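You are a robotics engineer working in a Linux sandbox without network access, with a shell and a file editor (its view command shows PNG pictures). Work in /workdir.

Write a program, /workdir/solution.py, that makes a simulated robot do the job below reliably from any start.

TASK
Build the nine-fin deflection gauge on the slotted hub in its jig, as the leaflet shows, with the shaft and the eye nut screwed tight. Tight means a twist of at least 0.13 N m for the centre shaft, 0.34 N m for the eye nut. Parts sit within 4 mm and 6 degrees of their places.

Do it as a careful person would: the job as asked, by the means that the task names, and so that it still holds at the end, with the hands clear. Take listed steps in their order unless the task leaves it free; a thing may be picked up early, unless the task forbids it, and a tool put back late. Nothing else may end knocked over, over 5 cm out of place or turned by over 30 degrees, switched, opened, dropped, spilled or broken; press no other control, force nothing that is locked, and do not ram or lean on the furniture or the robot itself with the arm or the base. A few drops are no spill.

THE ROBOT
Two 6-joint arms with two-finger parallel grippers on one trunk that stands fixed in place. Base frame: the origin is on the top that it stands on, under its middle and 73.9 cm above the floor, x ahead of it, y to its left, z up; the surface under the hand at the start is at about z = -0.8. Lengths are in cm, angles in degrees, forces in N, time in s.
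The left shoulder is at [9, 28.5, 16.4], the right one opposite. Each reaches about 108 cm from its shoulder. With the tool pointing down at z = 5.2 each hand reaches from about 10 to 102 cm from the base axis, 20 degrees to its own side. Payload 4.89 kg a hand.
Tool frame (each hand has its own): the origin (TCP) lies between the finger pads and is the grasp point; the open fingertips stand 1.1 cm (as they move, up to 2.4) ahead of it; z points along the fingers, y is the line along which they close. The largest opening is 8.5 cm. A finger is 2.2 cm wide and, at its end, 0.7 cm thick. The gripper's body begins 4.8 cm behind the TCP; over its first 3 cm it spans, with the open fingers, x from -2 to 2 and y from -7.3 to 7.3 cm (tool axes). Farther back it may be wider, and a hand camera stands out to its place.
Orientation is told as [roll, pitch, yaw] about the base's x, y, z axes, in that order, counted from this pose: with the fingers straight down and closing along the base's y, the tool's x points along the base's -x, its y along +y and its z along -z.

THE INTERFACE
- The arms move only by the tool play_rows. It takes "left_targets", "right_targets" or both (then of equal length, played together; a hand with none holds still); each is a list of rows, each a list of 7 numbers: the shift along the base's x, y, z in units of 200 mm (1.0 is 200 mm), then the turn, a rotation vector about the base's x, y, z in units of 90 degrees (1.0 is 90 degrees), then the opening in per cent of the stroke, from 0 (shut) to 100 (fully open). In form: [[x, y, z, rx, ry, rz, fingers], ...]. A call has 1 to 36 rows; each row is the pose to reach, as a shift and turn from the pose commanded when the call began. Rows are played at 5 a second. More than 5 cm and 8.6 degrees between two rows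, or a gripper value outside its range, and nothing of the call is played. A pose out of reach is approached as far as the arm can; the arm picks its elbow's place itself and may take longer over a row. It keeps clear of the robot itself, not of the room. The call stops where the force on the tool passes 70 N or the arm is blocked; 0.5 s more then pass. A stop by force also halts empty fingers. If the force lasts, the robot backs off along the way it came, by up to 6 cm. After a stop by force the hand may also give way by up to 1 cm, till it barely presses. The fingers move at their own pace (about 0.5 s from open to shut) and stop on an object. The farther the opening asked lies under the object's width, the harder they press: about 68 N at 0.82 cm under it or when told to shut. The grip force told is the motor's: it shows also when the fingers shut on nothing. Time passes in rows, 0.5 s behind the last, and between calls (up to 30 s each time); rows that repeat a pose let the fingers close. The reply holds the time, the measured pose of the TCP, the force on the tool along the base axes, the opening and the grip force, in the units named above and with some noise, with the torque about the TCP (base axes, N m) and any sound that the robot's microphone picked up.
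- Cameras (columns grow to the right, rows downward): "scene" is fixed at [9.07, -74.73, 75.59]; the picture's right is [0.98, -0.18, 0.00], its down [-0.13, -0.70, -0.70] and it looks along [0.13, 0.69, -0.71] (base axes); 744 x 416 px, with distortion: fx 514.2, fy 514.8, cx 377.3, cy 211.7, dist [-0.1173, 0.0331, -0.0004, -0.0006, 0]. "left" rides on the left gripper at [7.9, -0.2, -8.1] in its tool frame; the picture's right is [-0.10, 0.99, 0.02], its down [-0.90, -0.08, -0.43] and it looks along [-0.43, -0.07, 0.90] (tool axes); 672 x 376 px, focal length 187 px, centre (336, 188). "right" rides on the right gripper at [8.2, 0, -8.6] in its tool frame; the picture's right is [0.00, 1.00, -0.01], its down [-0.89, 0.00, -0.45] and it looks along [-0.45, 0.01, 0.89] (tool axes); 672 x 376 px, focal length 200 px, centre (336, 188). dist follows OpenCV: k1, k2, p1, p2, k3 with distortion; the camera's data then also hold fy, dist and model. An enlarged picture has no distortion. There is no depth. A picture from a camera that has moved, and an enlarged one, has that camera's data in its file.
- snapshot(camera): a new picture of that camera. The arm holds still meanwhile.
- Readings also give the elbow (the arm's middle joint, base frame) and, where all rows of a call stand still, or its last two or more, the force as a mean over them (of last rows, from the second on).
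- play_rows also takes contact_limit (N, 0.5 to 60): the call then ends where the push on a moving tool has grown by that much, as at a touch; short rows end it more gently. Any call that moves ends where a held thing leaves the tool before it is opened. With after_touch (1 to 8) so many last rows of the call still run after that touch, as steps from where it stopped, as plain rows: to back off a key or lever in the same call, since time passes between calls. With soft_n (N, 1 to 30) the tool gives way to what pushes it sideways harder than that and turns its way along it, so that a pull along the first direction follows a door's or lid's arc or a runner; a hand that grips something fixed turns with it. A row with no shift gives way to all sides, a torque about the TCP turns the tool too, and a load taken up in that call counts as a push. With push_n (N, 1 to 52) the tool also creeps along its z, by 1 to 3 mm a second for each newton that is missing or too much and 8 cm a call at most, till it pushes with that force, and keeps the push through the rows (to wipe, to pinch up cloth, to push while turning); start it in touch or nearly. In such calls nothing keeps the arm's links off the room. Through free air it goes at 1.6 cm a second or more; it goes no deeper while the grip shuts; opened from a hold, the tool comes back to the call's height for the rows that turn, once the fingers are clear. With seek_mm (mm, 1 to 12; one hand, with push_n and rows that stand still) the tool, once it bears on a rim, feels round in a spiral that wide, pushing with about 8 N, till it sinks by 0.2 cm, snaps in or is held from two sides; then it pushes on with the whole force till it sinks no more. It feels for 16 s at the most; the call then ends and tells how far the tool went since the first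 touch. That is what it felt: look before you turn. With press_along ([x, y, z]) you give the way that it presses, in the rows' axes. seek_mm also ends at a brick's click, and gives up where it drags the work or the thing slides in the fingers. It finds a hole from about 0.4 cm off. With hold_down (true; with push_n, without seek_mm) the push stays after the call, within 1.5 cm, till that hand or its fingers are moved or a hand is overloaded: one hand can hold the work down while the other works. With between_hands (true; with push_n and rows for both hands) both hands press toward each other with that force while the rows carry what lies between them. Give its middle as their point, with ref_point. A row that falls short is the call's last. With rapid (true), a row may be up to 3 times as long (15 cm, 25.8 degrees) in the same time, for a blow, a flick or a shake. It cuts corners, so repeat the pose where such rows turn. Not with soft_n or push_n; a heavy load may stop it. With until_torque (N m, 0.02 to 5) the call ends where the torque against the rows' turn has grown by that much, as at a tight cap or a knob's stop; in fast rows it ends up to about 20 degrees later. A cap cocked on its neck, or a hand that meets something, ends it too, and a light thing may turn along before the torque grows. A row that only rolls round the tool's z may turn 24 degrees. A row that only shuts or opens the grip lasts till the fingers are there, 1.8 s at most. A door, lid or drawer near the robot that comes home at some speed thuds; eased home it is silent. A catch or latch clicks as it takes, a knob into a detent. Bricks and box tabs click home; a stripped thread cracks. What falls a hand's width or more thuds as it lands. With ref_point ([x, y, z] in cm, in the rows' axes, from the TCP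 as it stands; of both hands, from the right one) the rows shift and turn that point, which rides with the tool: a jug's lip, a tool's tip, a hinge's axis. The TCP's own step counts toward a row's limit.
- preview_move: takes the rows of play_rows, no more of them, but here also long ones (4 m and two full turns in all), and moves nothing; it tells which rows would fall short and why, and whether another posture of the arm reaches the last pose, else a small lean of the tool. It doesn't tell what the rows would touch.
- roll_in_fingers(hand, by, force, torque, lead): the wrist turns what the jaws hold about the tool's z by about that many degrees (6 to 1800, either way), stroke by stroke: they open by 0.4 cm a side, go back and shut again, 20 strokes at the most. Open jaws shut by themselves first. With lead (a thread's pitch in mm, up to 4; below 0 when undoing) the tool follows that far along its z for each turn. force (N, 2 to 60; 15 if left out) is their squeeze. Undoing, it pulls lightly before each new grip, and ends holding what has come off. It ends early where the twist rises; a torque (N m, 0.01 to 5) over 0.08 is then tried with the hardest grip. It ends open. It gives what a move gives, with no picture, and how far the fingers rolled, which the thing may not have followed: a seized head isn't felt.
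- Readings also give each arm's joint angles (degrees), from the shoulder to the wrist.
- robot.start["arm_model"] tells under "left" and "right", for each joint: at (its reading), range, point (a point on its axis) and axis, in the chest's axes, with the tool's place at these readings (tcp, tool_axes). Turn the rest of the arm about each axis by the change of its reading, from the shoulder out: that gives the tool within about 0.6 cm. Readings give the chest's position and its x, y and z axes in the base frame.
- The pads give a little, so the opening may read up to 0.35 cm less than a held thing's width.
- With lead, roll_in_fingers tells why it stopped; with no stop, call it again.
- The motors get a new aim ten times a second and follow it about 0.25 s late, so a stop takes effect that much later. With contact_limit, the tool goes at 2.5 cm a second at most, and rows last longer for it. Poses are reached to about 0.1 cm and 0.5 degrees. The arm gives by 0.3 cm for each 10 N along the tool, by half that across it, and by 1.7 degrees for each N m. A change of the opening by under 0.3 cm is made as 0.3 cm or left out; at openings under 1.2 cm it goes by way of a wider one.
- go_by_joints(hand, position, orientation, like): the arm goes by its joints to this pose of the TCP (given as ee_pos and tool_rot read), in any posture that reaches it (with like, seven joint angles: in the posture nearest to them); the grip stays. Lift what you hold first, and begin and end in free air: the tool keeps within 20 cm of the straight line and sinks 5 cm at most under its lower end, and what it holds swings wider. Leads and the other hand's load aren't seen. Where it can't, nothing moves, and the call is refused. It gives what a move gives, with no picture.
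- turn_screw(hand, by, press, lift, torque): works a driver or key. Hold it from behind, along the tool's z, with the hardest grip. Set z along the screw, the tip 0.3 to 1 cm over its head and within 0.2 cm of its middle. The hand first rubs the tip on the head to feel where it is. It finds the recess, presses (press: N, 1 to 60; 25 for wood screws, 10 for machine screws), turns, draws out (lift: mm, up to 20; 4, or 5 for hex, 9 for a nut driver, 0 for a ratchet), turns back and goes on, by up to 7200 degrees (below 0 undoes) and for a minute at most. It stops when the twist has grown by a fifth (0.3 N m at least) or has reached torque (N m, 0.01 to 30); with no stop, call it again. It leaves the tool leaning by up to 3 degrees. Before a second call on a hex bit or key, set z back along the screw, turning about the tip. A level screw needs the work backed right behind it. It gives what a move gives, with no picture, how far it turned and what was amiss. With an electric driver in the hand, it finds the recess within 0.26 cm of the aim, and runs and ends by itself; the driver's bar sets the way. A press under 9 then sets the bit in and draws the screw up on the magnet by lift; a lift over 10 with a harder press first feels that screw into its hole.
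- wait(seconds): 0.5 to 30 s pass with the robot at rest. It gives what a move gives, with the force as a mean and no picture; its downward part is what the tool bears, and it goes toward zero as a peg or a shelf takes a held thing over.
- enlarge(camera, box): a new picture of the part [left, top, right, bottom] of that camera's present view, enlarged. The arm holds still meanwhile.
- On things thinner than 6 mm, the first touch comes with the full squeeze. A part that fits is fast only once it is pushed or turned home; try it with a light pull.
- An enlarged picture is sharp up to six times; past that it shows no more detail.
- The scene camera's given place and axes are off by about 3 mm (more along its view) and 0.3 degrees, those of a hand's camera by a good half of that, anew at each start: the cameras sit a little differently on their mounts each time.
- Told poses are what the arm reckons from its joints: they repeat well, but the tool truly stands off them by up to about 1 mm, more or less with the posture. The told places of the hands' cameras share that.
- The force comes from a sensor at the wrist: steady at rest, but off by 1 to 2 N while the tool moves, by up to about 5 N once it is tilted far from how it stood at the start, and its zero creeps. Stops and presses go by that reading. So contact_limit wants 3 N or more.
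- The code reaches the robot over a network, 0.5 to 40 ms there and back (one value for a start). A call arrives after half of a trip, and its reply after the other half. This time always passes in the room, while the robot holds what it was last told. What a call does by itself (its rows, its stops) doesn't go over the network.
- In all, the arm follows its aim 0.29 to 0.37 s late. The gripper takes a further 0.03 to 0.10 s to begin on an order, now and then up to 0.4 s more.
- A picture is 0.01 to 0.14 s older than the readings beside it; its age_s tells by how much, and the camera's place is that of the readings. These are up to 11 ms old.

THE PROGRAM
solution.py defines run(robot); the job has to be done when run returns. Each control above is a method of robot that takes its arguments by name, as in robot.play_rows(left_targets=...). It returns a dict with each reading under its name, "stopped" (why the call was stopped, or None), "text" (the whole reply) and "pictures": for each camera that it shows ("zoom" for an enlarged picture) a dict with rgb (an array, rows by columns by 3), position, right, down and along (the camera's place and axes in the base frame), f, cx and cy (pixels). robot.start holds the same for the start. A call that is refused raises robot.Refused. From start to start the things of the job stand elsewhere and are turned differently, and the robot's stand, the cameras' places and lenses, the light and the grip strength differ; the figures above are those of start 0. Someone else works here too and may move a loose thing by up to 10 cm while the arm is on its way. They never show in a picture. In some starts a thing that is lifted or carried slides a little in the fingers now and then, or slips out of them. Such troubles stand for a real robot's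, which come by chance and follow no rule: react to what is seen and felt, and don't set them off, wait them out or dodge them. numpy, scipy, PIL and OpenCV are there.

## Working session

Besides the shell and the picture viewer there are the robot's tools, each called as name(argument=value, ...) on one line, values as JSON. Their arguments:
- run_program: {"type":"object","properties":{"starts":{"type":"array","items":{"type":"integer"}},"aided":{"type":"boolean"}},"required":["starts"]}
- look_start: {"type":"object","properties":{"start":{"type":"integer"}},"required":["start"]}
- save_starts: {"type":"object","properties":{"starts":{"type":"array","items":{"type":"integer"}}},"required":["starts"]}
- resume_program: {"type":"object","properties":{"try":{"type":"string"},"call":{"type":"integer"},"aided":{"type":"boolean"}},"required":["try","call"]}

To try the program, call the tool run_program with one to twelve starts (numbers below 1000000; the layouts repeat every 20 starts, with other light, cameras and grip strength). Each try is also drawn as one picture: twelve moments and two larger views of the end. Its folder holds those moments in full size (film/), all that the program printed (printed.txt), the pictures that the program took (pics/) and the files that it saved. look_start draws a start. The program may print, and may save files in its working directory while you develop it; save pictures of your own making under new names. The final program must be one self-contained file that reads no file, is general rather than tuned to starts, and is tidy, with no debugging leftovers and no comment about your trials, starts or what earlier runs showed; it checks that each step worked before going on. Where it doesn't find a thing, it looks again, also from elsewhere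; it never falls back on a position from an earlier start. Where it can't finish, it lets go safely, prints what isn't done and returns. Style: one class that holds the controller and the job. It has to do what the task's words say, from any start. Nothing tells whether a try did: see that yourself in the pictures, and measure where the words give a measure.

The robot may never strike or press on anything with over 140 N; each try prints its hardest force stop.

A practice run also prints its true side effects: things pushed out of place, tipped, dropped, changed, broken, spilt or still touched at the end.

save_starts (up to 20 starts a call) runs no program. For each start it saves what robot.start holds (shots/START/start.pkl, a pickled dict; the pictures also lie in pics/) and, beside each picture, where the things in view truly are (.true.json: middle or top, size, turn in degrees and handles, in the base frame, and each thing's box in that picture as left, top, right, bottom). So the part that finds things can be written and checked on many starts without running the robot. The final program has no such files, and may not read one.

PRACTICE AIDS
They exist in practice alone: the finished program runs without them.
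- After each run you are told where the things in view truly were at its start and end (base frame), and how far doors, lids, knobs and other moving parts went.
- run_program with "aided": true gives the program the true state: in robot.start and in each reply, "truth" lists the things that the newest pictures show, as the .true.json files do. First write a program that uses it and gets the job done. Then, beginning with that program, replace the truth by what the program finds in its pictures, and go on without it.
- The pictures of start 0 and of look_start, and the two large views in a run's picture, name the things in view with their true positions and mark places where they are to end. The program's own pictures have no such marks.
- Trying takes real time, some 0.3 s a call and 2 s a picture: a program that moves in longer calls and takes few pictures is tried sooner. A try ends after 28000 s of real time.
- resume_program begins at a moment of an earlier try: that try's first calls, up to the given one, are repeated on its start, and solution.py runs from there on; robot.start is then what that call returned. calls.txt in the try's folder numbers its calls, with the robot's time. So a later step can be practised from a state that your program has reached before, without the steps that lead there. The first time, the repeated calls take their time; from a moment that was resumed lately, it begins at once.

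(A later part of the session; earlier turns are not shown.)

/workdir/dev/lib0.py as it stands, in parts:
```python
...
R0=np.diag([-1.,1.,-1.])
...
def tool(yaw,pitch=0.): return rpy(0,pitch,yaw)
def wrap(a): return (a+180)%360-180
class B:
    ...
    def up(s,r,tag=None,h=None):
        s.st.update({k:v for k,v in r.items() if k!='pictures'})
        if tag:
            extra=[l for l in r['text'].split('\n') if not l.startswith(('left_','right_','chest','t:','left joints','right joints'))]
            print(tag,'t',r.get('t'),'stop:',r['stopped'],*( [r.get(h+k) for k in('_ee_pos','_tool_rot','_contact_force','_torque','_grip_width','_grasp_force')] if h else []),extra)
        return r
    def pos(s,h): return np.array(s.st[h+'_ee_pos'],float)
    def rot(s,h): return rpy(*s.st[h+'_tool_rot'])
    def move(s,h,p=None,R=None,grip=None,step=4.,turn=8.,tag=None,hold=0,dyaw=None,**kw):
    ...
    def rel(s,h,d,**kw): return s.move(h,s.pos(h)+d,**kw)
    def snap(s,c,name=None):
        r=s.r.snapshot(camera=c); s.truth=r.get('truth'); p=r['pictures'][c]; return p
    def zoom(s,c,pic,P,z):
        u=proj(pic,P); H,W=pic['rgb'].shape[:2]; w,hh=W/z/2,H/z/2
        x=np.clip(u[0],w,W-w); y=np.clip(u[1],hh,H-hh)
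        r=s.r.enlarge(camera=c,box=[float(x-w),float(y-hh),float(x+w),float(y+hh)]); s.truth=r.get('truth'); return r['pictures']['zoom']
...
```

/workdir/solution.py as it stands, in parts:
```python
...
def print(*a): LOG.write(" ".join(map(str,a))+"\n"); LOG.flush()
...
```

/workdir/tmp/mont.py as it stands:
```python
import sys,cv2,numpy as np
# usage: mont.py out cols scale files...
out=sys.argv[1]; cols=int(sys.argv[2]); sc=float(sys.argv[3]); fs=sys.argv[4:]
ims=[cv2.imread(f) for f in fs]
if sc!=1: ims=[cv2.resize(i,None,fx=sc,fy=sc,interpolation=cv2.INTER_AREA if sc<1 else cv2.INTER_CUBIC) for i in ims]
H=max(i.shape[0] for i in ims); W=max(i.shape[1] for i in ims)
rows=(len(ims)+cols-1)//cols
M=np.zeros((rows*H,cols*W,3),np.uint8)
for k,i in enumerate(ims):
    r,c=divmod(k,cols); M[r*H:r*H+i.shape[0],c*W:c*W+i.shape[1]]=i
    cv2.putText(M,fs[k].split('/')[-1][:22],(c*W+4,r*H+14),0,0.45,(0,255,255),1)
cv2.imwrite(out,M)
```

```bash
cd /workdir; for i in 7 11 13 19 24; do echo == $i; grep -v "^FIN" runs/008_start$i/log.txt | python3 -c "
import sys,re
last=None
for l in sys.stdin:
    m=re.match(r'\s+(up|over) (.*?) \[(.*)\] yaw (\S+) tilt (\S+) w (\S+) (\S+)',l)
    if m:
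        v=[float(x) for x in m[3].split()]
        if m[1]=='up': last=v
        elif float(m[7])>1 and (max(abs(a-b) for a,b in zip(v,last))>.13 or int(m[5])>1) or (m[2] in('gauge fin','centre shaft') and abs(v[2]-last[2])>.13): print('SLIP',last,l.strip())
    elif l.startswith(('roll','touch')): print(l.strip()[:150])
    elif 'short' in l[:10]:
        if abs(float(l.split()[1]))>.3: print(l.strip())
    elif l.startswith('down'): print(l.strip()[:45],re.findall(r'\(row.*',l))
    elif 'reach' not in l and not l.startswith(('shut','[')): print(l.strip()[:200])
"; done
```

```text
== 7
touch 28.1 [30.21, -4.36, 23.05] [-0.2, -0.3, -0.1] 2.43 True []
roll 94.2 [30.26, -4.43, 22.64] [0.1, -0.2, 0.0] 3.75 False ['fingers rolled: 1010.0', 'strokes: 7']
roll 129.0 [30.19, -4.4, 22.5] [0.1, -0.2, -0.1] 3.67 True ['fingers rolled: 263.0', 'strokes: 4', 'stopped: the twist at the wrist rose to the torque
SLIP [0.22, -0.04, 6.91] over gauge fin [ 0.07 -0.08  6.92] yaw -180 tilt 0 w 0.51 41.4
SLIP [0.17, 0.0, 6.96] over gauge fin [0.02 0.05 6.97] yaw -180 tilt 0 w 0.51 41.6
short 2.27 [0.3, 0.1, 0.9]
short 0.62 [0.1, 0.0, 0.8]
down 379.1 [16.16, 20.63, 27.98] [0.4, 0.4, - ["(row 1: the arm would meet the other arm; short by 3.9 cm and 0.0 degrees)']"]
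short -0.4 [0.7, -0.2, -0.1]
down 408.5 [18.44, -27.6, 29.11] [0.1, -0.1,  ["(row 1: the arm would meet the other arm; short by 3.9 cm and 0.0 degrees)']"]
short -0.4 [0.5, 0.2, 0.4]
down 433.5 [25.82, -41.27, 18.96] [0.7, 0.3,  ['(row 1: the arm would meet the robot\'s body; short by 1.5 cm and 0.0 degrees)"]']
short -0.36 [0.5, 0.4, -0.3]
== 11
touch 29.4 [41.93, -0.71, 20.43] [-0.4, -0.2, 0.2] 2.44 True []
roll 94.5 [41.94, -0.65, 20.04] [0.7, -0.1, -1.0] 3.76 False ['fingers rolled: 1020.0', 'strokes: 7']
roll 131.2 [41.95, -0.71, 19.93] [-0.4, -0.1, -0.6] 3.69 True ['fingers rolled: 323.0', 'strokes: 4', 'stopped: the twist at the wrist rose to the tor
down 373.8 [27.11, 0.4, 4.65] [0.1, 0.9, 0.1] []
down 404.7 [45.52, -17.01, 2.17] [0.4, 0.0, - []
down 427.4 [26.48, -14.93, 2.18] [-0.1, 0.1,  []
== 13
touch 30.6 [28.31, 1.93, 19.08] [-1.3, 0.2, 1.2] 2.28 True []
roll 92.8 [28.32, 1.96, 18.56] [-0.8, 0.0, -0.1] 3.53 False ['fingers rolled: 1000.0', 'strokes: 7']
roll 148.6 [28.3, 1.95, 18.34] [-0.5, 0.0, 0.3] 3.53 True ['fingers rolled: 553.0', 'strokes: 6', 'stopped: the twist at the wrist rose to the torque 
down 400.0 [14.34, 23.68, 30.21] [-0.1, -0.1, ["(row 1: the arm would meet the other arm; short by 3.7 cm and 0.0 degrees)']"]
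short -0.36 [-0.1, -0.3, 0.9]
down 423.8 [15.93, 0.6, 1.66] [-1.1, 0.1, 0.5 []
short -0.38 [-0.3, 0.4, 0.2]
down 453.2 [39.33, 0.53, 2.39] [2.1, -1.6, -1 []
short -0.39 [0.2, 0.5, 0.1]
== 19
touch 30.1 [37.35, 0.69, 18.25] [0.0, 0.5, 0.8] 2.5 True []
roll 93.6 [37.25, 0.73, 17.82] [0.8, 0.4, -0.1] 3.71 False ['fingers rolled: 1010.0', 'strokes: 7']
roll 148.4 [37.27, 0.71, 17.7] [0.1, 0.6, 0.0] 3.71 True ['fingers rolled: 406.0', 'strokes: 6', 'stopped: the twist at the wrist rose to the torque a
SLIP [0.32, 0.11, 8.51] over gauge fin [ 0.12 -0.13  8.53] yaw -180 tilt 0 w 0.51 70.9
short 1.71 [0.0, -0.6, 2.2]
SLIP [0.25, -0.08, 5.59] over gauge fin [ 0.17 -0.02  6.1 ] yaw -180 tilt 0 w 0.51 70.9
short 0.47 [-0.7, -0.6, 1.2]
down 398.6 [20.44, 2.16, 3.71] [0.3, 0.0, 0.1 []
down 424.0 [40.25, -14.88, 1.38] [0.1, 0.0, 0 []
down 447.9 [52.26, -37.41, 1.43] [0.1, -0.1,  []
== 24
touch 27.8 [39.51, -2.61, 21.41] [0.2, -0.1, 0.6] 2.51 True []
roll 94.1 [39.44, -2.6, 20.88] [-0.4, 0.1, 0.0] 3.81 False ['fingers rolled: 1020.0', 'strokes: 7']
roll 130.2 [39.53, -2.64, 20.72] [-0.1, 0.1, -0.1] 3.81 True ['fingers rolled: 309.0', 'strokes: 4', 'stopped: the twist at the wrist rose to the torq
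SLIP [0.19, -0.08, 6.29] over gauge fin [0.09 0.14 6.28] yaw 180 tilt 0 w 0.51 78.3
SLIP [0.16, -0.09, 6.36] over gauge fin [0.22 0.15 6.37] yaw -180 tilt 1 w 0.51 78.6
SLIP [0.32, -0.12, 6.3] over gauge fin [0.33 0.05 6.32] yaw -180 tilt 0 w 0.51 78.6
down 385.1 [15.81, 18.96, 26.03] [-0.4, -0.2, ["(row 1: the arm would meet the other arm; short by 3.5 cm and 0.0 degrees)']"]
short -0.44 [-0.1, 0.3, 0.0]
down 409.7 [54.46, -1.75, 2.23] [-0.3, 0.6, 0 []
short -0.43 [-0.4, 0.2, -0.2]
down 437.9 [29.76, 11.69, 2.25] [0.3, -0.3, 0 []
short -0.38 [0.8, 2.2, 1.6]
```

```bash
cd /workdir
cat > dev/log.py <<'E'
LOG=open("log.txt","w")
def print(*a): LOG.write(" ".join(map(str,a))+"\n"); LOG.flush()
E
cat > dev/e5.py <<'E'
BASE={'left':np.array([6,42.]),'right':np.array([6,-42.])}
def azim(h,p):
    d=np.array(p[:2])-BASE[h]; return np.degrees(np.arctan2(d[1],d[0])+(1 if h=='left' else -1)*np.arcsin(13.4/max(13.5,np.linalg.norm(d))))
def uv(a): return np.array([np.cos(np.radians(a)),np.sin(np.radians(a)),0])
import re
def run(robot):
    b=B(robot); h='right'
    def pv(h,poses):
        rows=[[*map(float,(np.array(p)-b.pos(h))/20),*map(float,Rot.from_matrix(R@b.rot(h).T).as_rotvec(degrees=True)/90),60] for p,R in poses]
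        t=robot.preview_move(**{h+'_targets':rows})['text']; return t
    def short(t):
        m=re.search(r'row (\d+): (.*?);',t)
        return 'ok' if not m else m[1]+m[2].replace("the arm would meet the ",'')[:9].replace(' ','_')+('+' if 'no clear posture' not in t else '')
    b.move('left',[35,42,42],tool(0))
    Bs=np.array([6,-42,0.])
    def probe():
        for rel in(0,90,-90,165):
            p=Bs+uv(60)*30+[0,0,36]; a=azim(h,p); b.move(h,p,tool(a)); b.move(h,dyaw=rel)
            for tilt in tilts:
                o=[]
                for r in(16,18,20,22,24,26,28):
                    q=Bs+uv(60)*r; R=Rot.from_rotvec(uv(60+90)*tilt,degrees=True).as_matrix(); R=R@tool(azim(h,q+uv(60)*24.2*np.sin(np.radians(tilt)))+rel)
                    t=pv(h,[(q+[0,0,z],R) for z in(36,25,15,10,5,1.5)]); o.append(f'{r}:{short(t)}')
                print(rel,tilt,*o)
        print(t)
    tilts=(0,10,20,30); t0=time.time(); probe(); print(time.time()-t0)
    p=Bs+uv(60)*36+[0,0,42]; a=azim(h,p); b.move(h,p,tool(a)); j=b.st['right_joint angles']; print(j)
    print(pv(h,[(Bs+uv(60)*20+[0,0,2],tool(20))]))
    try:
        r=b.up(robot.go_by_joints(hand=h,position=list(map(float,p)),orientation=[0,0,float(wrap(a+180))],like=[j[0],5,0,80,-95,-90,0]),'gbj',h); print(b.st['right_joint angles'])
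    except robot.Refused as e: print('refused',e)
    p[2]=22
    try:
        r=b.up(robot.go_by_joints(hand=h,position=list(map(float,p+[-6,8,5])),orientation=[0,0,float(wrap(a+180))],like=[j[0],5,0,100,-66,-90,0]),'gbj',h); print(b.st['right_joint angles'])
    except robot.Refused as e: print('refused',e)
E
cat dev/log.py dev/lib0.py dev/e5.py > solution.py
```

```text
(no output)
```

run_program(starts=[11], aided=true)

```text
start 11: the program ran to its end; ended at 41 s after 125 calls; force stops 0; side effects: none; picture: runs/009_start11/film.png
truly, at the start (base frame, cm): gauge fin middle [42.4, 29.8, 7.8], turned -145.0 degrees; gauge fin middle [44.8, 26.4, 7.8], turned -145.0 degrees; gauge fin middle [47.2, 23.0, 7.8], turned -145.0 degrees; gauge fin middle [49.6, 19.5, 7.8], turned -145.0 degrees; gauge fin middle [52.0, 16.1, 7.8], turned -145.0 degrees; gauge fin middle [54.4, -15.6, 7.8], turned 173.0 degrees; gauge fin middle [53.9, -19.7, 7.8], turned 173.0 degrees; gauge fin middle [53.4, -23.9, 7.8], turned 173.0 degrees; gauge fin middle [52.9, -28.0, 7.8], turned 173.0 degrees; nose cap middle [27.1, 0.4, 1.8], turned -5.0 degrees; brass washer middle [45.5, -17.0, 0.0], turned -71.0 degrees; red collar middle [26.5, -14.9, 0.2], turned -172.0 degrees; centre shaft middle [35.8, -16.9, 9.5], turned 50.0 degrees; eye nut middle [37.8, -44.6, 0.8], turned -33.0 degrees; fin holder middle [55.1, -22.0, 1.1], turned -97.0 degrees; slotted hub middle [41.9, -0.7, 4.6], turned -82.0 degrees
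truly, at the end (base frame, cm): gauge fin middle [42.4, 29.8, 7.8], turned -145.0 degrees; gauge fin middle [44.8, 26.4, 7.8], turned -145.0 degrees; gauge fin middle [47.2, 23.0, 7.8], turned -145.0 degrees; gauge fin middle [49.6, 19.5, 7.8], turned -145.0 degrees; gauge fin middle [52.0, 16.1, 7.8], turned -145.0 degrees; gauge fin middle [54.4, -15.6, 7.8], turned 173.0 degrees; gauge fin middle [53.9, -19.7, 7.8], turned 173.0 degrees; gauge fin middle [53.4, -23.9, 7.8], turned 173.0 degrees; gauge fin middle [52.9, -28.0, 7.8], turned 173.0 degrees; nose cap middle [27.1, 0.4, 1.8], turned -5.0 degrees; brass washer middle [45.5, -17.0, 0.0], turned -71.0 degrees; red collar middle [26.5, -14.9, 0.2], turned -172.0 degrees; centre shaft middle [35.8, -16.9, 9.5], turned 50.0 degrees; eye nut middle [37.8, -44.6, 0.8], turned -33.0 degrees; slotted hub middle [41.9, -0.7, 4.6], turned -82.0 degrees; parts board middle [38.1, -25.1, 1.1], turned -87.0 degrees
```

```bash
cd /workdir; cat runs/009*/log.txt
```

```text
0 0 16:3robot's_b 18:3robot's_b 20:4robot's_b 22:5robot's_b 24:6robot's_b 26:ok 28:ok
0 10 16:4robot's_b 18:4robot's_b 20:5robot's_b 22:ok 24:ok 26:ok 28:ok
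0 20 16:5robot's_b 18:ok 20:ok 22:ok 24:ok 26:ok 28:ok
0 30 16:ok 18:ok 20:ok 22:ok 24:ok 26:ok 28:ok
90 0 16:3robot's_b 18:3robot's_b 20:3robot's_b+ 22:5robot's_b 24:6robot's_b 26:ok 28:ok
90 10 16:3robot's_b 18:3robot's_b 20:6robot's_b 22:ok 24:ok 26:ok 28:ok
90 20 16:4robot's_b+ 18:ok 20:ok 22:ok 24:ok 26:ok 28:ok
90 30 16:ok 18:ok 20:ok 22:ok 24:ok 26:ok 28:ok
-90 0 16:3robot's_b 18:3robot's_b 20:3robot's_b+ 22:5robot's_b 24:6robot's_b 26:ok 28:ok
-90 10 16:3robot's_b 18:3robot's_b 20:6robot's_b 22:ok 24:ok 26:ok 28:ok
-90 20 16:4robot's_b 18:ok 20:ok 22:ok 24:ok 26:ok 28:ok
-90 30 16:ok 18:ok 20:ok 22:ok 24:ok 26:ok 28:ok
165 0 16:3robot's_b 18:4robot's_b 20:5robot's_b+ 22:5robot's_b 24:6robot's_b 26:ok 28:ok
165 10 16:4robot's_b+ 18:6robot's_b 20:6robot's_b 22:ok 24:ok 26:ok 28:ok
165 20 16:ok 18:ok 20:ok 22:ok 24:ok 26:ok 28:ok
165 30 16:ok 18:ok 20:ok 22:ok 24:ok 26:ok 28:ok
every row is in reach
17.29708981513977
[38.2, -20.2, 0.0, 95.5, 75.6, 90.1, 0.2]
right hand would fall short: row 1 (row 1: the arm would meet the robot's body; short by 6.9 cm and 3.0 degrees; no clear posture reaches the last pose from here; it does with the tool turned by [-14.0, 6.0, 0.0] degrees about the base axes)
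gbj t 35.2 stop: None [24.04, -10.79, 41.98] [-0.2, -0.1, -141.8] [-0.6, -0.5, -0.5] [0.04, -0.1, 0.0] 8.53 0.0 []
[38.0, 6.7, 0.0, 72.2, 258.8, -89.8, -0.2]
gbj t 40.9 stop: None [17.97, -2.82, 27.01] [0.1, -0.1, -142.0] [0.1, 0.2, -0.1] [-0.02, 0.02, 0.0] 8.53 0.2 []
[53.9, -13.5, 0.0, 113.0, 99.4, 90.0, -164.1]
```

```bash
cd /workdir
cat > dev/kin.py <<'E'
BASE = {'left': np.array([6., 42., 16.4]), 'right': np.array([6., -42., 16.4])}
SIDE = {'left': 1, 'right': -1}
UP = np.array([0., 0., 1.])
def heading(a): return np.array([np.cos(np.radians(a)), np.sin(np.radians(a)), 0.])
def turn(axis, a): return Rot.from_rotvec(np.asarray(axis, float) * a, degrees=True).as_matrix()
def posture(hand, p, R):
    w = p - 24.2 * R[:, 2] - BASE[hand]
    r = max(np.hypot(w[0], w[1]), 13.5)
    az = np.degrees(np.arctan2(w[1], w[0]) + SIDE[hand] * np.arcsin(13.4 / r))
    pitch, roll, spin = Rot.from_matrix(turn(UP, -az) @ R @ R0).as_euler('YXZ', degrees=True)
    return np.array([az, np.sqrt(r * r - 13.4 ** 2), p[2], pitch, roll, spin])
def pose_of(hand, q):
    R = turn(UP, q[0]) @ Rot.from_euler('YXZ', q[3:], degrees=True).as_matrix() @ R0
    p = BASE[hand] + q[1] * heading(q[0]) - SIDE[hand] * 13.4 * heading(q[0] + 90) + 24.2 * R[:, 2]
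    return np.array([p[0], p[1], q[2]]), R
class C(B):
    def T(s,name,near=None):
        l=[t for t in s.st['truth'] if t['name']==name]
        if near is not None: return min(l,key=lambda t:np.linalg.norm(np.array(t['centre'])-near))
        return l
    def up(s,r,tag=None,h=None):
        B.up(s,r)
        ex=[l[:200] for l in r['text'].split('\n') if not l.startswith(('left_','right_','chest','t:','left joints','right joints')) and 'as much as was asked' not in l]
        if tag or ex: print(tag,r.get('t'),*([r.get(h+k) for k in('_ee_pos','_tool_rot','_contact_force','_torque','_grip_width','_grasp_force')] if h else []),bool(r['stopped']),ex)
        return r
    def swing(s,h,p,R,grip=None):
        if grip is not None: s.grip[h]=grip/8.5*100
        p0,Ra=s.pos(h),s.rot(h); a,b=posture(h,p0,Ra),posture(h,np.array(p,float),R)
        P=[pose_of(h,a+(b-a)*t) for t in np.linspace(0,1,21)]
        n=int(np.ceil(20*max(max(np.linalg.norm(u[0]-v[0])/4.5,np.degrees(Rot.from_matrix(u[1]@v[1].T).magnitude())/8.2) for u,v in zip(P,P[1:]))))
        P=[pose_of(h,a+(b-a)*t) for t in np.linspace(0,1,max(n,1)+1)[1:]]
        for k in range(0,len(P),20):
            rows=[[*map(float,(u-p0)/20),*map(float,Rot.from_matrix(U@Ra.T).as_rotvec(degrees=True)/90),s.grip[h]] for u,U in P[k:k+20]]
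            r=s.up(s.r.play_rows(**{h+'_targets':rows})); p0,Ra=P[k:k+20][-1]
        return r
    def go(s,h,p,R,z=34,grip=None):
        q=s.pos(h)
        if q[2]<z-1: s.move(h,[q[0],q[1],z])
        s.swing(h,[p[0],p[1],max(z,p[2])],R,grip); s.move(h,p,R,hold=1)
        if p[2]<z: s.move(h,p,R,hold=1)
    def inhand(s,h,name,tag):
        t=s.T(name,s.pos(h)+[0,0,-4]); d=s.rot(h).T@(np.array(t['centre'])-s.pos(h))
        print('   ',tag,s.st['t'],name,d.round(2),t['centre'],'yaw',t['yaw'],'tilt',t['tilt'],'w',s.st[h+'_grip_width'],s.st[h+'_grasp_force'])
def frame(z,x):
    z=np.array(z,float); z/=np.linalg.norm(z); x=np.array(x,float); x-=z*(x@z); x/=np.linalg.norm(x); return np.stack([x,np.cross(z,x),z],1)
E
cat > dev/e6.py <<'E'
def run(robot):
    b=C(robot); sc=b.snap('scene'); b.up(robot.wait(seconds=.5)); h,o='right','left'
    t=b.T('eye nut')[0]; c=np.array(t['centre']); d=heading(t['yaw']-90); ax=d*np.cos(np.radians(11.5))-UP*np.sin(np.radians(11.5))
    sh=b.T('centre shaft')[0]; H=np.array(sh['centre'])*[1,1,0]; tip=sh['foot_top_z'][1]; z0=-.2
    ring=c+ax*.72
    b.go(o,[36,36,38],tool(0))
    R=frame(-UP,-d); g=np.array([ring[0],ring[1],z0+2.15])
    b.go(h,g+[0,0,8],R,grip=7); p=b.snap(h); b.zoom(h,p,c,4); b.move(h,g,R,contact_limit=5,tag='down'); b.move(h,grip=3.5,tag='shut'); b.inhand(h,'eye nut','shut')
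    b.rel(h,[0,0,5],step=1.5); b.inhand(h,'eye nut','up'); p=b.snap(h); b.zoom(h,p,b.pos(h)-[0,0,1],2.5)
    ringt=R.T@(ring-g); axt=R.T@ax
    M=np.array([36,0,36.]); a=np.radians(55)
    Rh=frame([0,np.sin(a),-np.cos(a)],-UP); ph=M-Rh@ringt; A=Rh@axt
    print(posture(h,ph,Rh))
    b.go(h,ph,Rh); b.inhand(h,'eye nut','show'); print(b.st['right_joint angles'])
    Ro=frame(-A,[-1,0,0]); print(posture(o,M+A*1,Ro))
    b.go(o,M+A*8,Ro,grip=3); p=b.snap(o); b.zoom(o,p,M,3.5); b.zoom('scene',sc,M,3)
    b.move(o,M+A*1.2,Ro,contact_limit=5,tag='in');  p=b.snap(o); b.zoom(o,p,M,2.5); b.zoom('scene',sc,M,3)
    b.move(o,grip=0,tag='shut'); b.inhand(o,'eye nut','both'); b.move(h,grip=7,tag='open'); b.move(h,ph-Rh[:,2]*8,tag='back'); b.inhand(o,'eye nut','taken')
    b.swing(h,[34,-36,40],tool(0))
    b.go(o,H+[0,0,tip+3.75+1.2+.6],tool(-30),z=36); b.inhand(o,'eye nut','over'); p=b.snap(o); b.zoom(o,p,b.pos(o)-[0,0,3],3); b.zoom('scene',sc,H+[0,0,tip],6)
    b.rel(o,[0,0,-2.2],contact_limit=6,step=.2,tag='touch'); b.inhand(o,'eye nut','on'); b.zoom('scene',sc,H+[0,0,tip],6)
E
cat dev/log.py dev/lib0.py dev/kin.py dev/e6.py > solution.py; tail -2 runs/008_start11/calls.txt
```

```text
206 441.6 s play_rows
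207 441.7 s enlarge
```

resume_program(try="008_start11", call=207, aided=true)

```text
start 11: the program ran to its end; ended at 490 s after 40 calls; force stops 0; side effects: gm nut is still touched; picture: runs/010_start11/film.png
truly, at the start (base frame, cm): gauge fin middle [42.4, 29.8, 7.8], turned -145.0 degrees; gauge fin middle [44.8, 26.4, 7.8], turned -145.0 degrees; gauge fin middle [47.2, 23.0, 7.8], turned -145.0 degrees; gauge fin middle [49.6, 19.5, 7.8], turned -145.0 degrees; gauge fin middle [52.0, 16.1, 7.8], turned -145.0 degrees; gauge fin middle [54.4, -15.6, 7.8], turned 173.0 degrees; gauge fin middle [53.9, -19.7, 7.8], turned 173.0 degrees; gauge fin middle [53.4, -23.9, 7.8], turned 173.0 degrees; gauge fin middle [52.9, -28.0, 7.8], turned 173.0 degrees; nose cap middle [27.1, 0.4, 1.8], turned -5.0 degrees; brass washer middle [45.5, -17.0, 0.0], turned -71.0 degrees; red collar middle [26.5, -14.9, 0.2], turned -172.0 degrees; centre shaft middle [35.8, -16.9, 9.5], turned 50.0 degrees; eye nut middle [37.8, -44.6, 0.8], turned -33.0 degrees; fin holder middle [55.1, -22.0, 1.1], turned -97.0 degrees; slotted hub middle [41.9, -0.7, 4.6], turned -82.0 degrees
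truly, at the end (base frame, cm): gauge fin middle [37.9, 1.7, 11.5], turned 150.0 degrees; gauge fin middle [37.3, -1.4, 11.5], turned -170.0 degrees; gauge fin middle [38.9, -4.1, 11.5], turned -130.0 degrees; gauge fin middle [41.9, -5.2, 11.5], turned -90.0 degrees; gauge fin middle [44.8, -4.2, 11.5], turned -50.0 degrees; gauge fin middle [40.3, 3.8, 11.5], turned 110.0 degrees; gauge fin middle [46.5, -1.4, 11.5], turned -10.0 degrees; gauge fin middle [43.5, 3.8, 11.5], turned 70.0 degrees; nose cap middle [41.9, -0.6, 19.2], turned 6.0 degrees; brass washer middle [41.9, -0.6, 21.5], turned -52.0 degrees; red collar middle [41.9, -0.6, 22.3], turned -167.0 degrees; centre shaft middle [41.9, -0.6, 15.5], turned 164.0 degrees; eye nut middle [41.9, -0.6, 26.3], turned 150.0 degrees; slotted hub middle [41.9, -0.6, 4.6], turned -80.0 degrees; alcohol spray trigger middle [53.5, -50.6, 17.8], turned to -0.0 degrees (shut 0.0, open 20.0); fin holder middle [55.1, -22.0, 1.1], turned -97.0 degrees
truly, parts that move: alcohol spray trigger turns from 0 (shut) to 20 (open) degrees: -0 at the start, -0 to -0 on the way, -0 at the end
```

```bash
cd /workdir; d=$(ls -d runs/* | tail -1); echo $d; cat $d/log.txt; python3 tmp/mont.py tmp/m.png 3 0.8 $d/pics/*zoom*.png
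```

```text
runs/010_start11
down 457.4 [37.47, -45.18, 1.94] [-0.1, 0.1, -122.8] [-0.2, 0.1, -1.0] [-0.01, -0.02, 0.02] 7.04 0.1 False []
shut 458.4 [37.47, -45.18, 1.97] [0.0, 0.1, -122.8] [0.2, -0.3, 0.1] [0.0, -0.03, 0.03] 4.52 66.6 False []
    shut 458.4 eye nut [ 0.66 -0.04  1.17] [37.8, -44.6, 0.8] yaw -33.0 tilt 102 w 4.52 66.6
    up 459.9 eye nut [ 0.71 -0.05  1.25] [37.8, -44.6, 5.7] yaw -33.0 tilt 102 w 4.52 66.3
[ 13.71840767  34.15207039  36.74194688 -18.71050454  52.72937657
  66.94539754]
    show 469.8 eye nut [0.73 0.03 1.27] [36.0, -0.5, 35.4] yaw -180.0 tilt 47 w 4.52 67.4
[13.6, -18.4, 0.0, 122.0, 122.1, 37.3, -66.9]
[-17.82269706  35.82045846  36.68835458 -17.87622768 -43.67464135
  25.0353296 ]
in 476.6 [35.97, 0.81, 36.83] [-46.4, 0.1, -0.4] [-0.2, -1.5, 0.4] [0.17, 0.01, -0.03] 3.04 0.1 False []
shut 477.7 [35.98, 0.83, 36.82] [-46.3, 0.2, -0.2] [0.1, -0.7, 0.3] [-0.02, 0.07, 0.12] 1.0 76.4 False []
    both 477.7 eye nut [-0.03 -0.03  1.95] [36.0, -0.6, 35.5] yaw -180.0 tilt 46 w 1.0 76.4
open 478.8 [36.04, -1.03, 36.73] [0.2, -55.0, 89.6] [0.7, -2.3, -2.8] [0.57, 0.05, 0.22] 7.0 0.1 False []
back 480.0 [35.88, -7.64, 41.35] [0.1, -55.0, 89.6] [0.1, -0.7, -2.4] [0.39, 0.03, 0.15] 7.0 0.0 False []
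    taken 480.0 eye nut [-0.04  0.05  1.99] [36.0, -0.6, 35.4] yaw 180.0 tilt 46 w 1.0 76.7
    over 487.9 eye nut [-0.03  0.04  1.91] [42.0, -0.6, 27.6] yaw 150.0 tilt 0 w 1.0 76.9
touch 490.1 [41.88, -0.62, 28.27] [0.0, 0.2, -29.9] [-2.1, 0.4, -0.5] [-0.04, -0.08, 0.0] 1.0 76.3 True []
    on 490.1 eye nut [-0.01  0.03  1.97] [41.9, -0.6, 26.3] yaw 150.0 tilt 0 w 1.0 76.3
```

View /workdir/tmp/m.png

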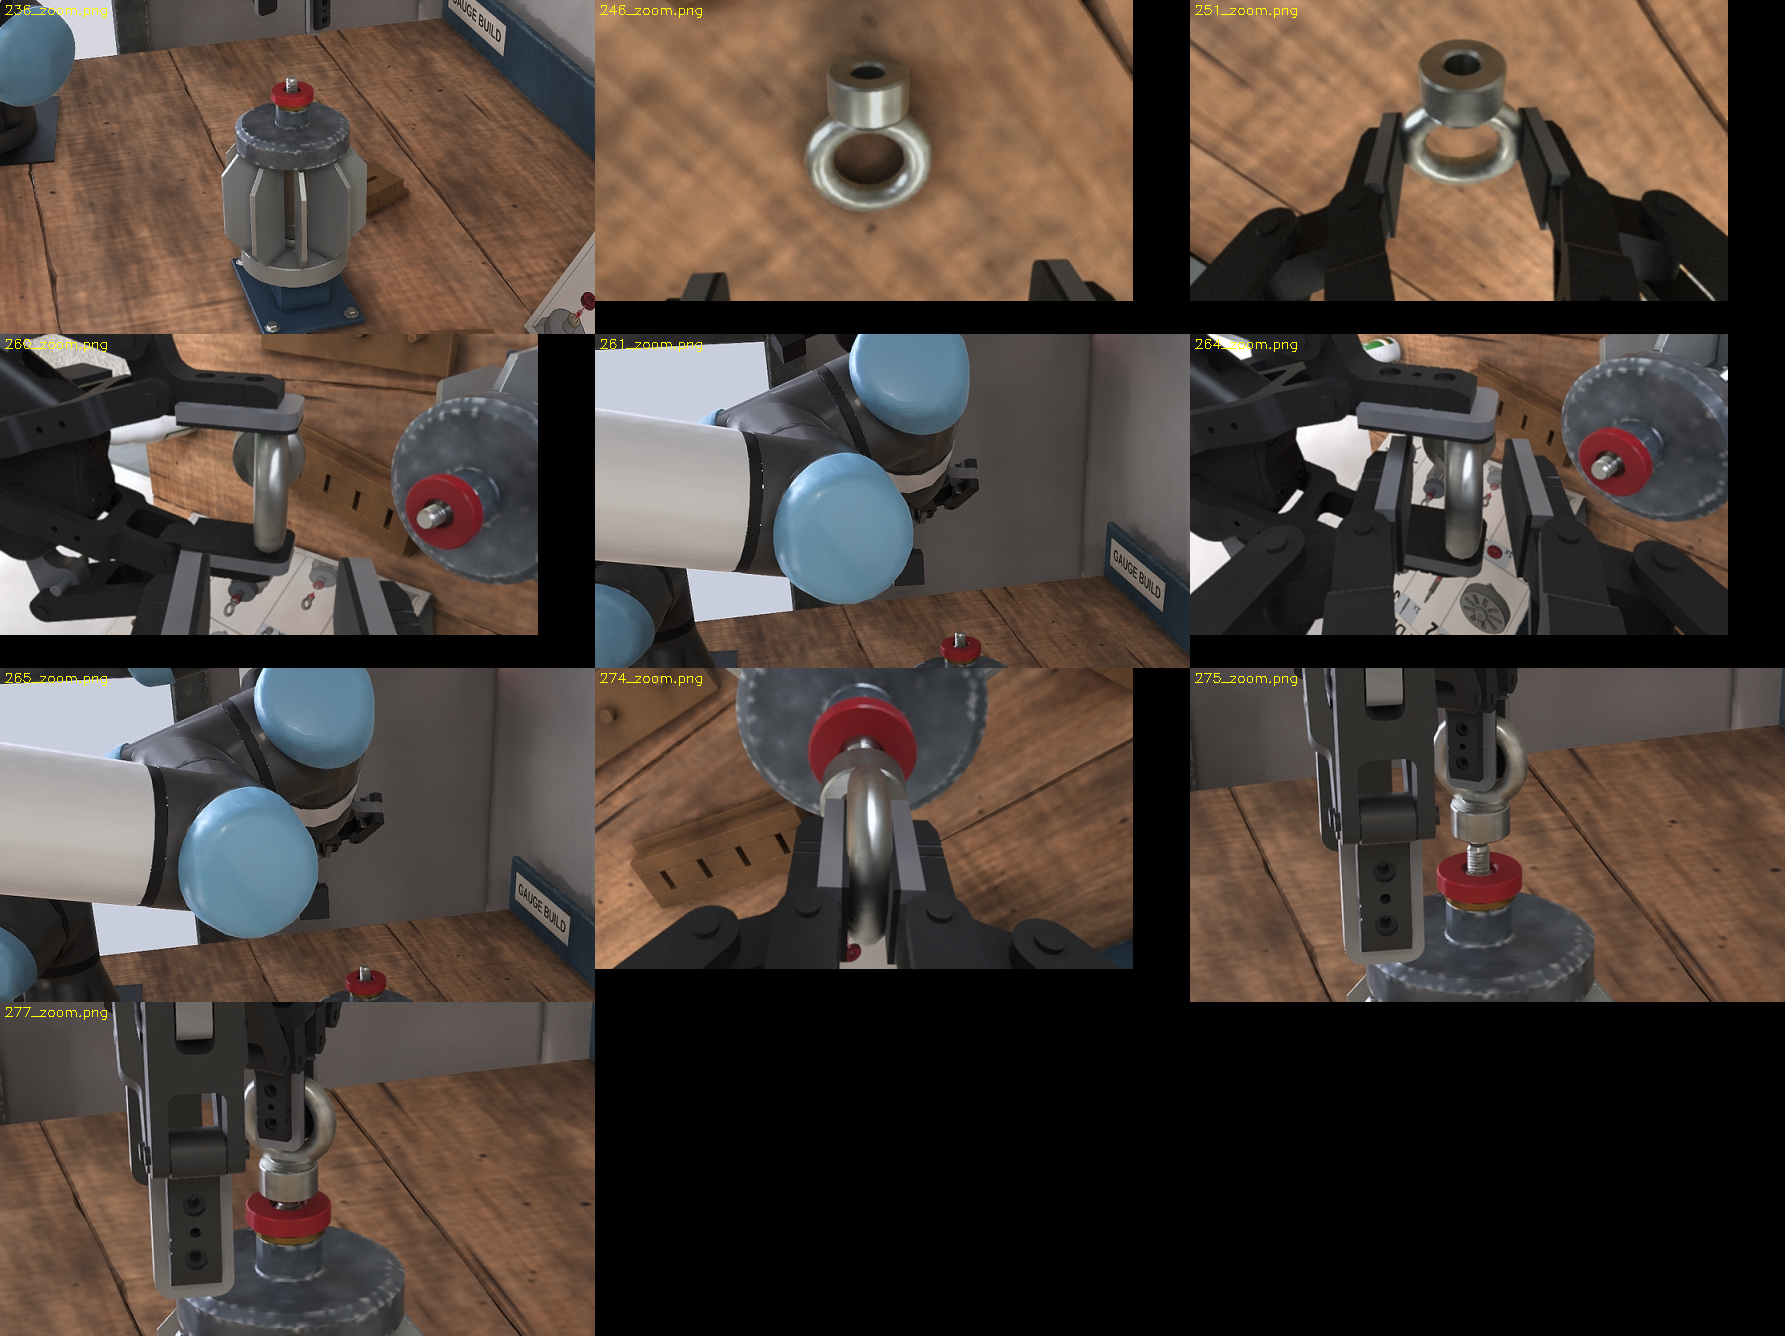

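```bash
cd /workdir
cat > dev/e7.py <<'E'
def run(robot):
    b=C(robot); sc=b.snap('scene'); b.up(robot.wait(seconds=.5)); h='left'
    y0=b.st['left_tool_rot'][2]; print(b.st['left_joint angles'])
    def spin(a,rate,dz=0,tag=None,hold=0,**kw):
        n=int(np.ceil(abs(a)/rate)); rows=[[0,0,dz*(i+1)/n/20,0,0,a*(i+1)/n/90,b.grip[h]] for i in range(n)]
        return b.up(robot.play_rows(left_targets=rows+[rows[-1]]*hold,**kw),tag,h)
    def g(w,tag=None): b.grip[h]=w/.085; b.up(robot.play_rows(left_targets=[[0,0,0,0,0,0,b.grip[h]]]),tag,h)
    spin(-1,5,-.1,'pre')
    a=-90
    for i in range(14):
        r=spin(a,12,a/360*.15,'stroke',until_torque=.15); b.inhand(h,'eye nut','')
        if r['stopped']: break
        g(6.2); spin(180,24); g(0,'shut'); a=-180
    for i in range(40):
        r=spin(-2,2,0,'step',hold=3)
        if i%4==0: b.inhand(h,'eye nut',''); print([(t['name'],t['yaw']) for t in r['truth'] if t['name'] in('centre shaft','slotted hub')])
        if abs(r['left_torque'][2])>1.6: break
    g(6.2); b.inhand(h,'eye nut','end'); b.rel(h,[0,0,8]); b.zoom('scene',sc,[41.9,-.6,24],6)
E
cat dev/log.py dev/lib0.py dev/kin.py dev/e7.py > solution.py; tail -2 runs/010_start11/calls.txt
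```

```text
246 490.1 s play_rows
247 490.1 s enlarge
```

resume_program(try="010_start11", call=247, aided=true)

```text
start 11: the program ran to its end; ended at 591 s after 57 calls; force stops 0; side effects: none; picture: runs/011_start11/film.png
truly, at the start (base frame, cm): gauge fin middle [42.4, 29.8, 7.8], turned -145.0 degrees; gauge fin middle [44.8, 26.4, 7.8], turned -145.0 degrees; gauge fin middle [47.2, 23.0, 7.8], turned -145.0 degrees; gauge fin middle [49.6, 19.5, 7.8], turned -145.0 degrees; gauge fin middle [52.0, 16.1, 7.8], turned -145.0 degrees; gauge fin middle [54.4, -15.6, 7.8], turned 173.0 degrees; gauge fin middle [53.9, -19.7, 7.8], turned 173.0 degrees; gauge fin middle [53.4, -23.9, 7.8], turned 173.0 degrees; gauge fin middle [52.9, -28.0, 7.8], turned 173.0 degrees; nose cap middle [27.1, 0.4, 1.8], turned -5.0 degrees; brass washer middle [45.5, -17.0, 0.0], turned -71.0 degrees; red collar middle [26.5, -14.9, 0.2], turned -172.0 degrees; centre shaft middle [35.8, -16.9, 9.5], turned 50.0 degrees; eye nut middle [37.8, -44.6, 0.8], turned -33.0 degrees; fin holder middle [55.1, -22.0, 1.1], turned -97.0 degrees; slotted hub middle [41.9, -0.7, 4.6], turned -82.0 degrees
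truly, at the end (base frame, cm): gauge fin middle [38.3, 2.2, 11.5], turned 146.0 degrees; gauge fin middle [37.2, -1.1, 11.5], turned -174.0 degrees; gauge fin middle [38.7, -3.9, 11.5], turned -134.0 degrees; gauge fin middle [46.0, 1.4, 11.5], turned 26.0 degrees; gauge fin middle [41.5, -5.2, 11.5], turned -94.0 degrees; gauge fin middle [44.5, -4.4, 11.5], turned -54.0 degrees; gauge fin middle [40.6, 3.9, 11.5], turned 106.0 degrees; gauge fin middle [46.4, -1.8, 11.5], turned -14.0 degrees; gauge fin middle [43.8, 3.6, 11.5], turned 66.0 degrees; nose cap middle [41.8, -0.6, 19.2], turned 1.0 degrees; brass washer middle [41.9, -0.6, 21.5], turned -57.0 degrees; red collar middle [41.8, -0.6, 22.2], turned -173.0 degrees; centre shaft middle [41.9, -0.6, 15.5], turned 159.0 degrees; eye nut middle [41.9, -0.6, 25.7], turned -152.0 degrees; slotted hub middle [41.9, -0.6, 4.6], turned -84.0 degrees; alcohol spray trigger middle [53.5, -50.6, 17.8], turned to -0.0 degrees (shut 0.0, open 20.0)
truly, parts that move: alcohol spray trigger turns from 0 (shut) to 20 (open) degrees: -0 at the start, -0 to -0 on the way, -0 at the end
```

```bash
cd /workdir; d=$(ls -d runs/* | tail -1); echo $d; cat $d/log.txt | grep -v ^shut | cut -c1-200 | sed 's/False \[\]//; s/eye nut//'
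```

```text
runs/011_start11
[35.9, 7.4, 0.0, 91.4, 98.5, 89.9, 6.0]
pre 492.1 [41.9, -0.62, 28.26] [0.0, 0.3, -30.8] [-2.0, 0.4, 2.2] [0.02, -0.02, 0.03] 1.0 76.3 
stroke 494.3 [41.91, -0.6, 28.22] [0.1, 0.0, -121.1] [-0.8, -0.2, 2.0] [0.06, -0.08, 0.06] 1.0 76.5 
     494.3  [-0.01 -0.01  1.92] [41.9, -0.6, 26.3] yaw 59.0 tilt 0 w 1.0 76.5
stroke 502.8 [41.92, -0.65, 28.07] [-0.2, -0.4, -121.0] [-3.1, -2.8, -0.5] [-0.23, 0.05, 0.04] 1.0 76.3 
     502.8  [ 0.05 -0.04  1.87] [41.9, -0.6, 26.2] yaw -121.0 tilt 0 w 1.0 76.3
stroke 511.6 [41.88, -0.65, 27.92] [-0.1, 0.0, -120.8] [-0.7, 0.2, -1.1] [-0.03, -0.06, 0.02] 1.0 76.8 
     511.6  [ 0.05 -0.01  1.82] [41.9, -0.6, 26.1] yaw 59.0 tilt 0 w 1.0 76.8
stroke 520.4 [41.89, -0.64, 27.9] [0.0, 0.0, -120.9] [-0.8, 0.6, -1.0] [-0.07, -0.1, 0.05] 1.0 76.7 
     520.4  [ 0.04 -0.01  1.9 ] [41.9, -0.6, 26.0] yaw -121.0 tilt 0 w 1.0 76.7
stroke 530.1 [41.89, -0.63, 27.81] [0.0, -0.1, -121.0] [-0.6, 0.6, -0.4] [-0.05, -0.03, 0.03] 1.0 76.6 
     530.1  [ 0.03 -0.01  1.81] [41.9, -0.6, 26.0] yaw 59.0 tilt 0 w 1.0 76.6
stroke 538.7 [41.89, -0.61, 27.69] [-0.1, 0.1, -120.9] [-0.1, 0.2, -1.0] [0.0, 0.0, 0.04] 1.0 77.2 
     538.7  [0.01 0.01 1.79] [41.9, -0.6, 25.9] yaw -121.0 tilt 0 w 1.0 77.2
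stroke 547.2 [41.87, -0.64, 27.64] [0.0, 0.0, -121.0] [-0.6, 0.5, -0.2] [-0.05, -0.02, 0.04] 1.0 76.9 
     547.2  [0.05 0.01 1.84] [41.9, -0.6, 25.8] yaw 59.0 tilt 0 w 1.0 76.9
stroke 556.1 [41.89, -0.63, 27.57] [0.1, 0.0, -113.0] [0.0, -0.2, -0.6] [0.06, 0.03, -0.1] 1.0 76.5 True ['stopped in row 15 (left hand): the torque grew by the amount asked; the commanded pose is now
     556.1  [ 0.03 -0.01  1.87] [41.9, -0.6, 25.7] yaw -113.0 tilt 0 w 1.0 76.5
step 557.5 [41.89, -0.63, 27.57] [0.1, 0.0, -114.6] [-0.4, 0.3, -0.2] [-0.04, -0.04, 0.08] 1.0 76.6 
     557.5  [ 0.03 -0.01  1.87] [41.9, -0.6, 25.7] yaw -114.0 tilt 0 w 1.0 76.6
[('centre shaft', 163.0), ('slotted hub', -84.0)]
step 559.0 [41.89, -0.63, 27.57] [0.1, 0.0, -116.5] [-1.0, 0.6, -0.2] [-0.07, -0.11, 0.08] 1.0 77.1 
step 560.5 [41.89, -0.63, 27.57] [0.1, 0.0, -118.4] [-0.5, 0.4, -0.9] [-0.06, -0.06, 0.09] 1.0 76.4 
step 561.9 [41.89, -0.63, 27.57] [0.1, 0.0, -119.8] [-0.8, 0.4, -0.4] [-0.06, -0.07, 0.45] 1.0 77.1 
step 563.4 [41.89, -0.63, 27.57] [0.0, 0.0, -121.9] [-0.3, 0.8, -0.1] [-0.13, 0.0, 0.52] 1.0 76.7 
     563.4  [ 0.03 -0.01  1.87] [41.9, -0.6, 25.7] yaw -122.0 tilt 0 w 1.0 76.7
[('centre shaft', 159.0), ('slotted hub', -84.0)]
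step 564.8 [41.89, -0.63, 27.57] [0.0, 0.0, -123.6] [-0.6, 0.1, -1.1] [-0.05, -0.03, 0.6] 1.0 76.6 
step 566.3 [41.89, -0.63, 27.57] [0.0, 0.0, -125.5] [-0.9, -0.1, -0.2] [-0.05, -0.09, 0.65] 1.0 77.0 
step 567.8 [41.89, -0.63, 27.57] [0.0, 0.0, -127.4] [-0.6, -0.2, 0.1] [0.0, -0.01, 0.71] 1.0 76.9 
step 569.2 [41.89, -0.63, 27.57] [0.0, 0.0, -129.4] [-0.4, 0.2, -1.0] [-0.08, -0.01, 0.78] 1.0 76.4 
     569.2  [ 0.03 -0.01  1.87] [41.9, -0.6, 25.7] yaw -129.0 tilt 0 w 1.0 76.4
[('centre shaft', 159.0), ('slotted hub', -84.0)]
step 570.7 [41.89, -0.63, 27.57] [0.0, 0.0, -131.2] [-0.5, 0.4, -0.7] [-0.12, -0.03, 0.81] 1.0 76.8 
step 572.1 [41.89, -0.63, 27.57] [0.0, 0.0, -133.2] [-0.4, -1.1, -1.1] [0.07, 0.0, 0.88] 1.0 76.8 
step 573.6 [41.89, -0.63, 27.58] [0.0, 0.0, -135.1] [0.0, -1.0, -0.5] [0.08, 0.07, 0.97] 1.0 76.8 
step 575.1 [41.89, -0.63, 27.58] [0.0, 0.0, -136.9] [-1.2, -0.5, -0.4] [0.0, -0.1, 1.01] 1.0 76.8 
     575.1  [ 0.03 -0.02  1.88] [41.9, -0.6, 25.7] yaw -136.0 tilt 0 w 1.0 76.8
[('centre shaft', 159.0), ('slotted hub', -84.0)]
step 576.5 [41.89, -0.63, 27.58] [0.0, 0.0, -138.8] [-0.9, -0.1, -0.7] [-0.07, -0.03, 1.15] 1.0 76.7 
step 578.0 [41.89, -0.63, 27.58] [0.0, 0.0, -140.5] [-0.6, -0.5, -0.9] [0.0, 0.0, 1.18] 1.0 76.5 
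step 579.4 [41.89, -0.63, 27.58] [0.0, 0.0, -142.4] [-0.5, -0.6, -0.6] [0.0, -0.01, 1.2] 1.0 76.8 
step 580.9 [41.89, -0.63, 27.58] [0.0, 0.0, -144.3] [-0.8, -0.2, -0.7] [-0.07, -0.03, 1.32] 1.04 76.7 
     580.9  [ 0.03 -0.02  1.88] [41.9, -0.6, 25.7] yaw -143.0 tilt 0 w 1.04 76.7
[('centre shaft', 159.0), ('slotted hub', -84.0)]
step 582.4 [41.89, -0.63, 27.58] [0.0, 0.0, -146.3] [-0.5, -0.5, -0.3] [-0.02, 0.03, 1.39] 1.04 76.7 
step 583.8 [41.89, -0.63, 27.58] [0.0, 0.0, -148.2] [-1.0, -0.5, -1.0] [-0.03, -0.02, 1.45] 1.04 76.4 
step 585.3 [41.89, -0.63, 27.58] [0.0, 0.0, -150.2] [-0.8, -0.9, -0.8] [0.02, 0.0, 1.53] 1.04 76.6 
step 586.7 [41.89, -0.63, 27.58] [0.0, 0.0, -152.0] [-0.6, -0.4, -0.8] [-0.06, 0.02, 1.59] 1.04 76.3 
     586.7  [ 0.02 -0.02  1.88] [41.9, -0.6, 25.7] yaw -151.0 tilt 0 w 1.04 76.3
[('centre shaft', 159.0), ('slotted hub', -84.0)]
step 588.2 [41.89, -0.63, 27.58] [0.0, -0.1, -153.8] [-0.6, -0.9, -1.0] [0.02, 0.04, 1.65] 1.04 77.0 
    end 589.5  [ 0.02 -0.02  1.87] [41.9, -0.6, 25.7] yaw -152.0 tilt 0 w 6.24 0.1
```

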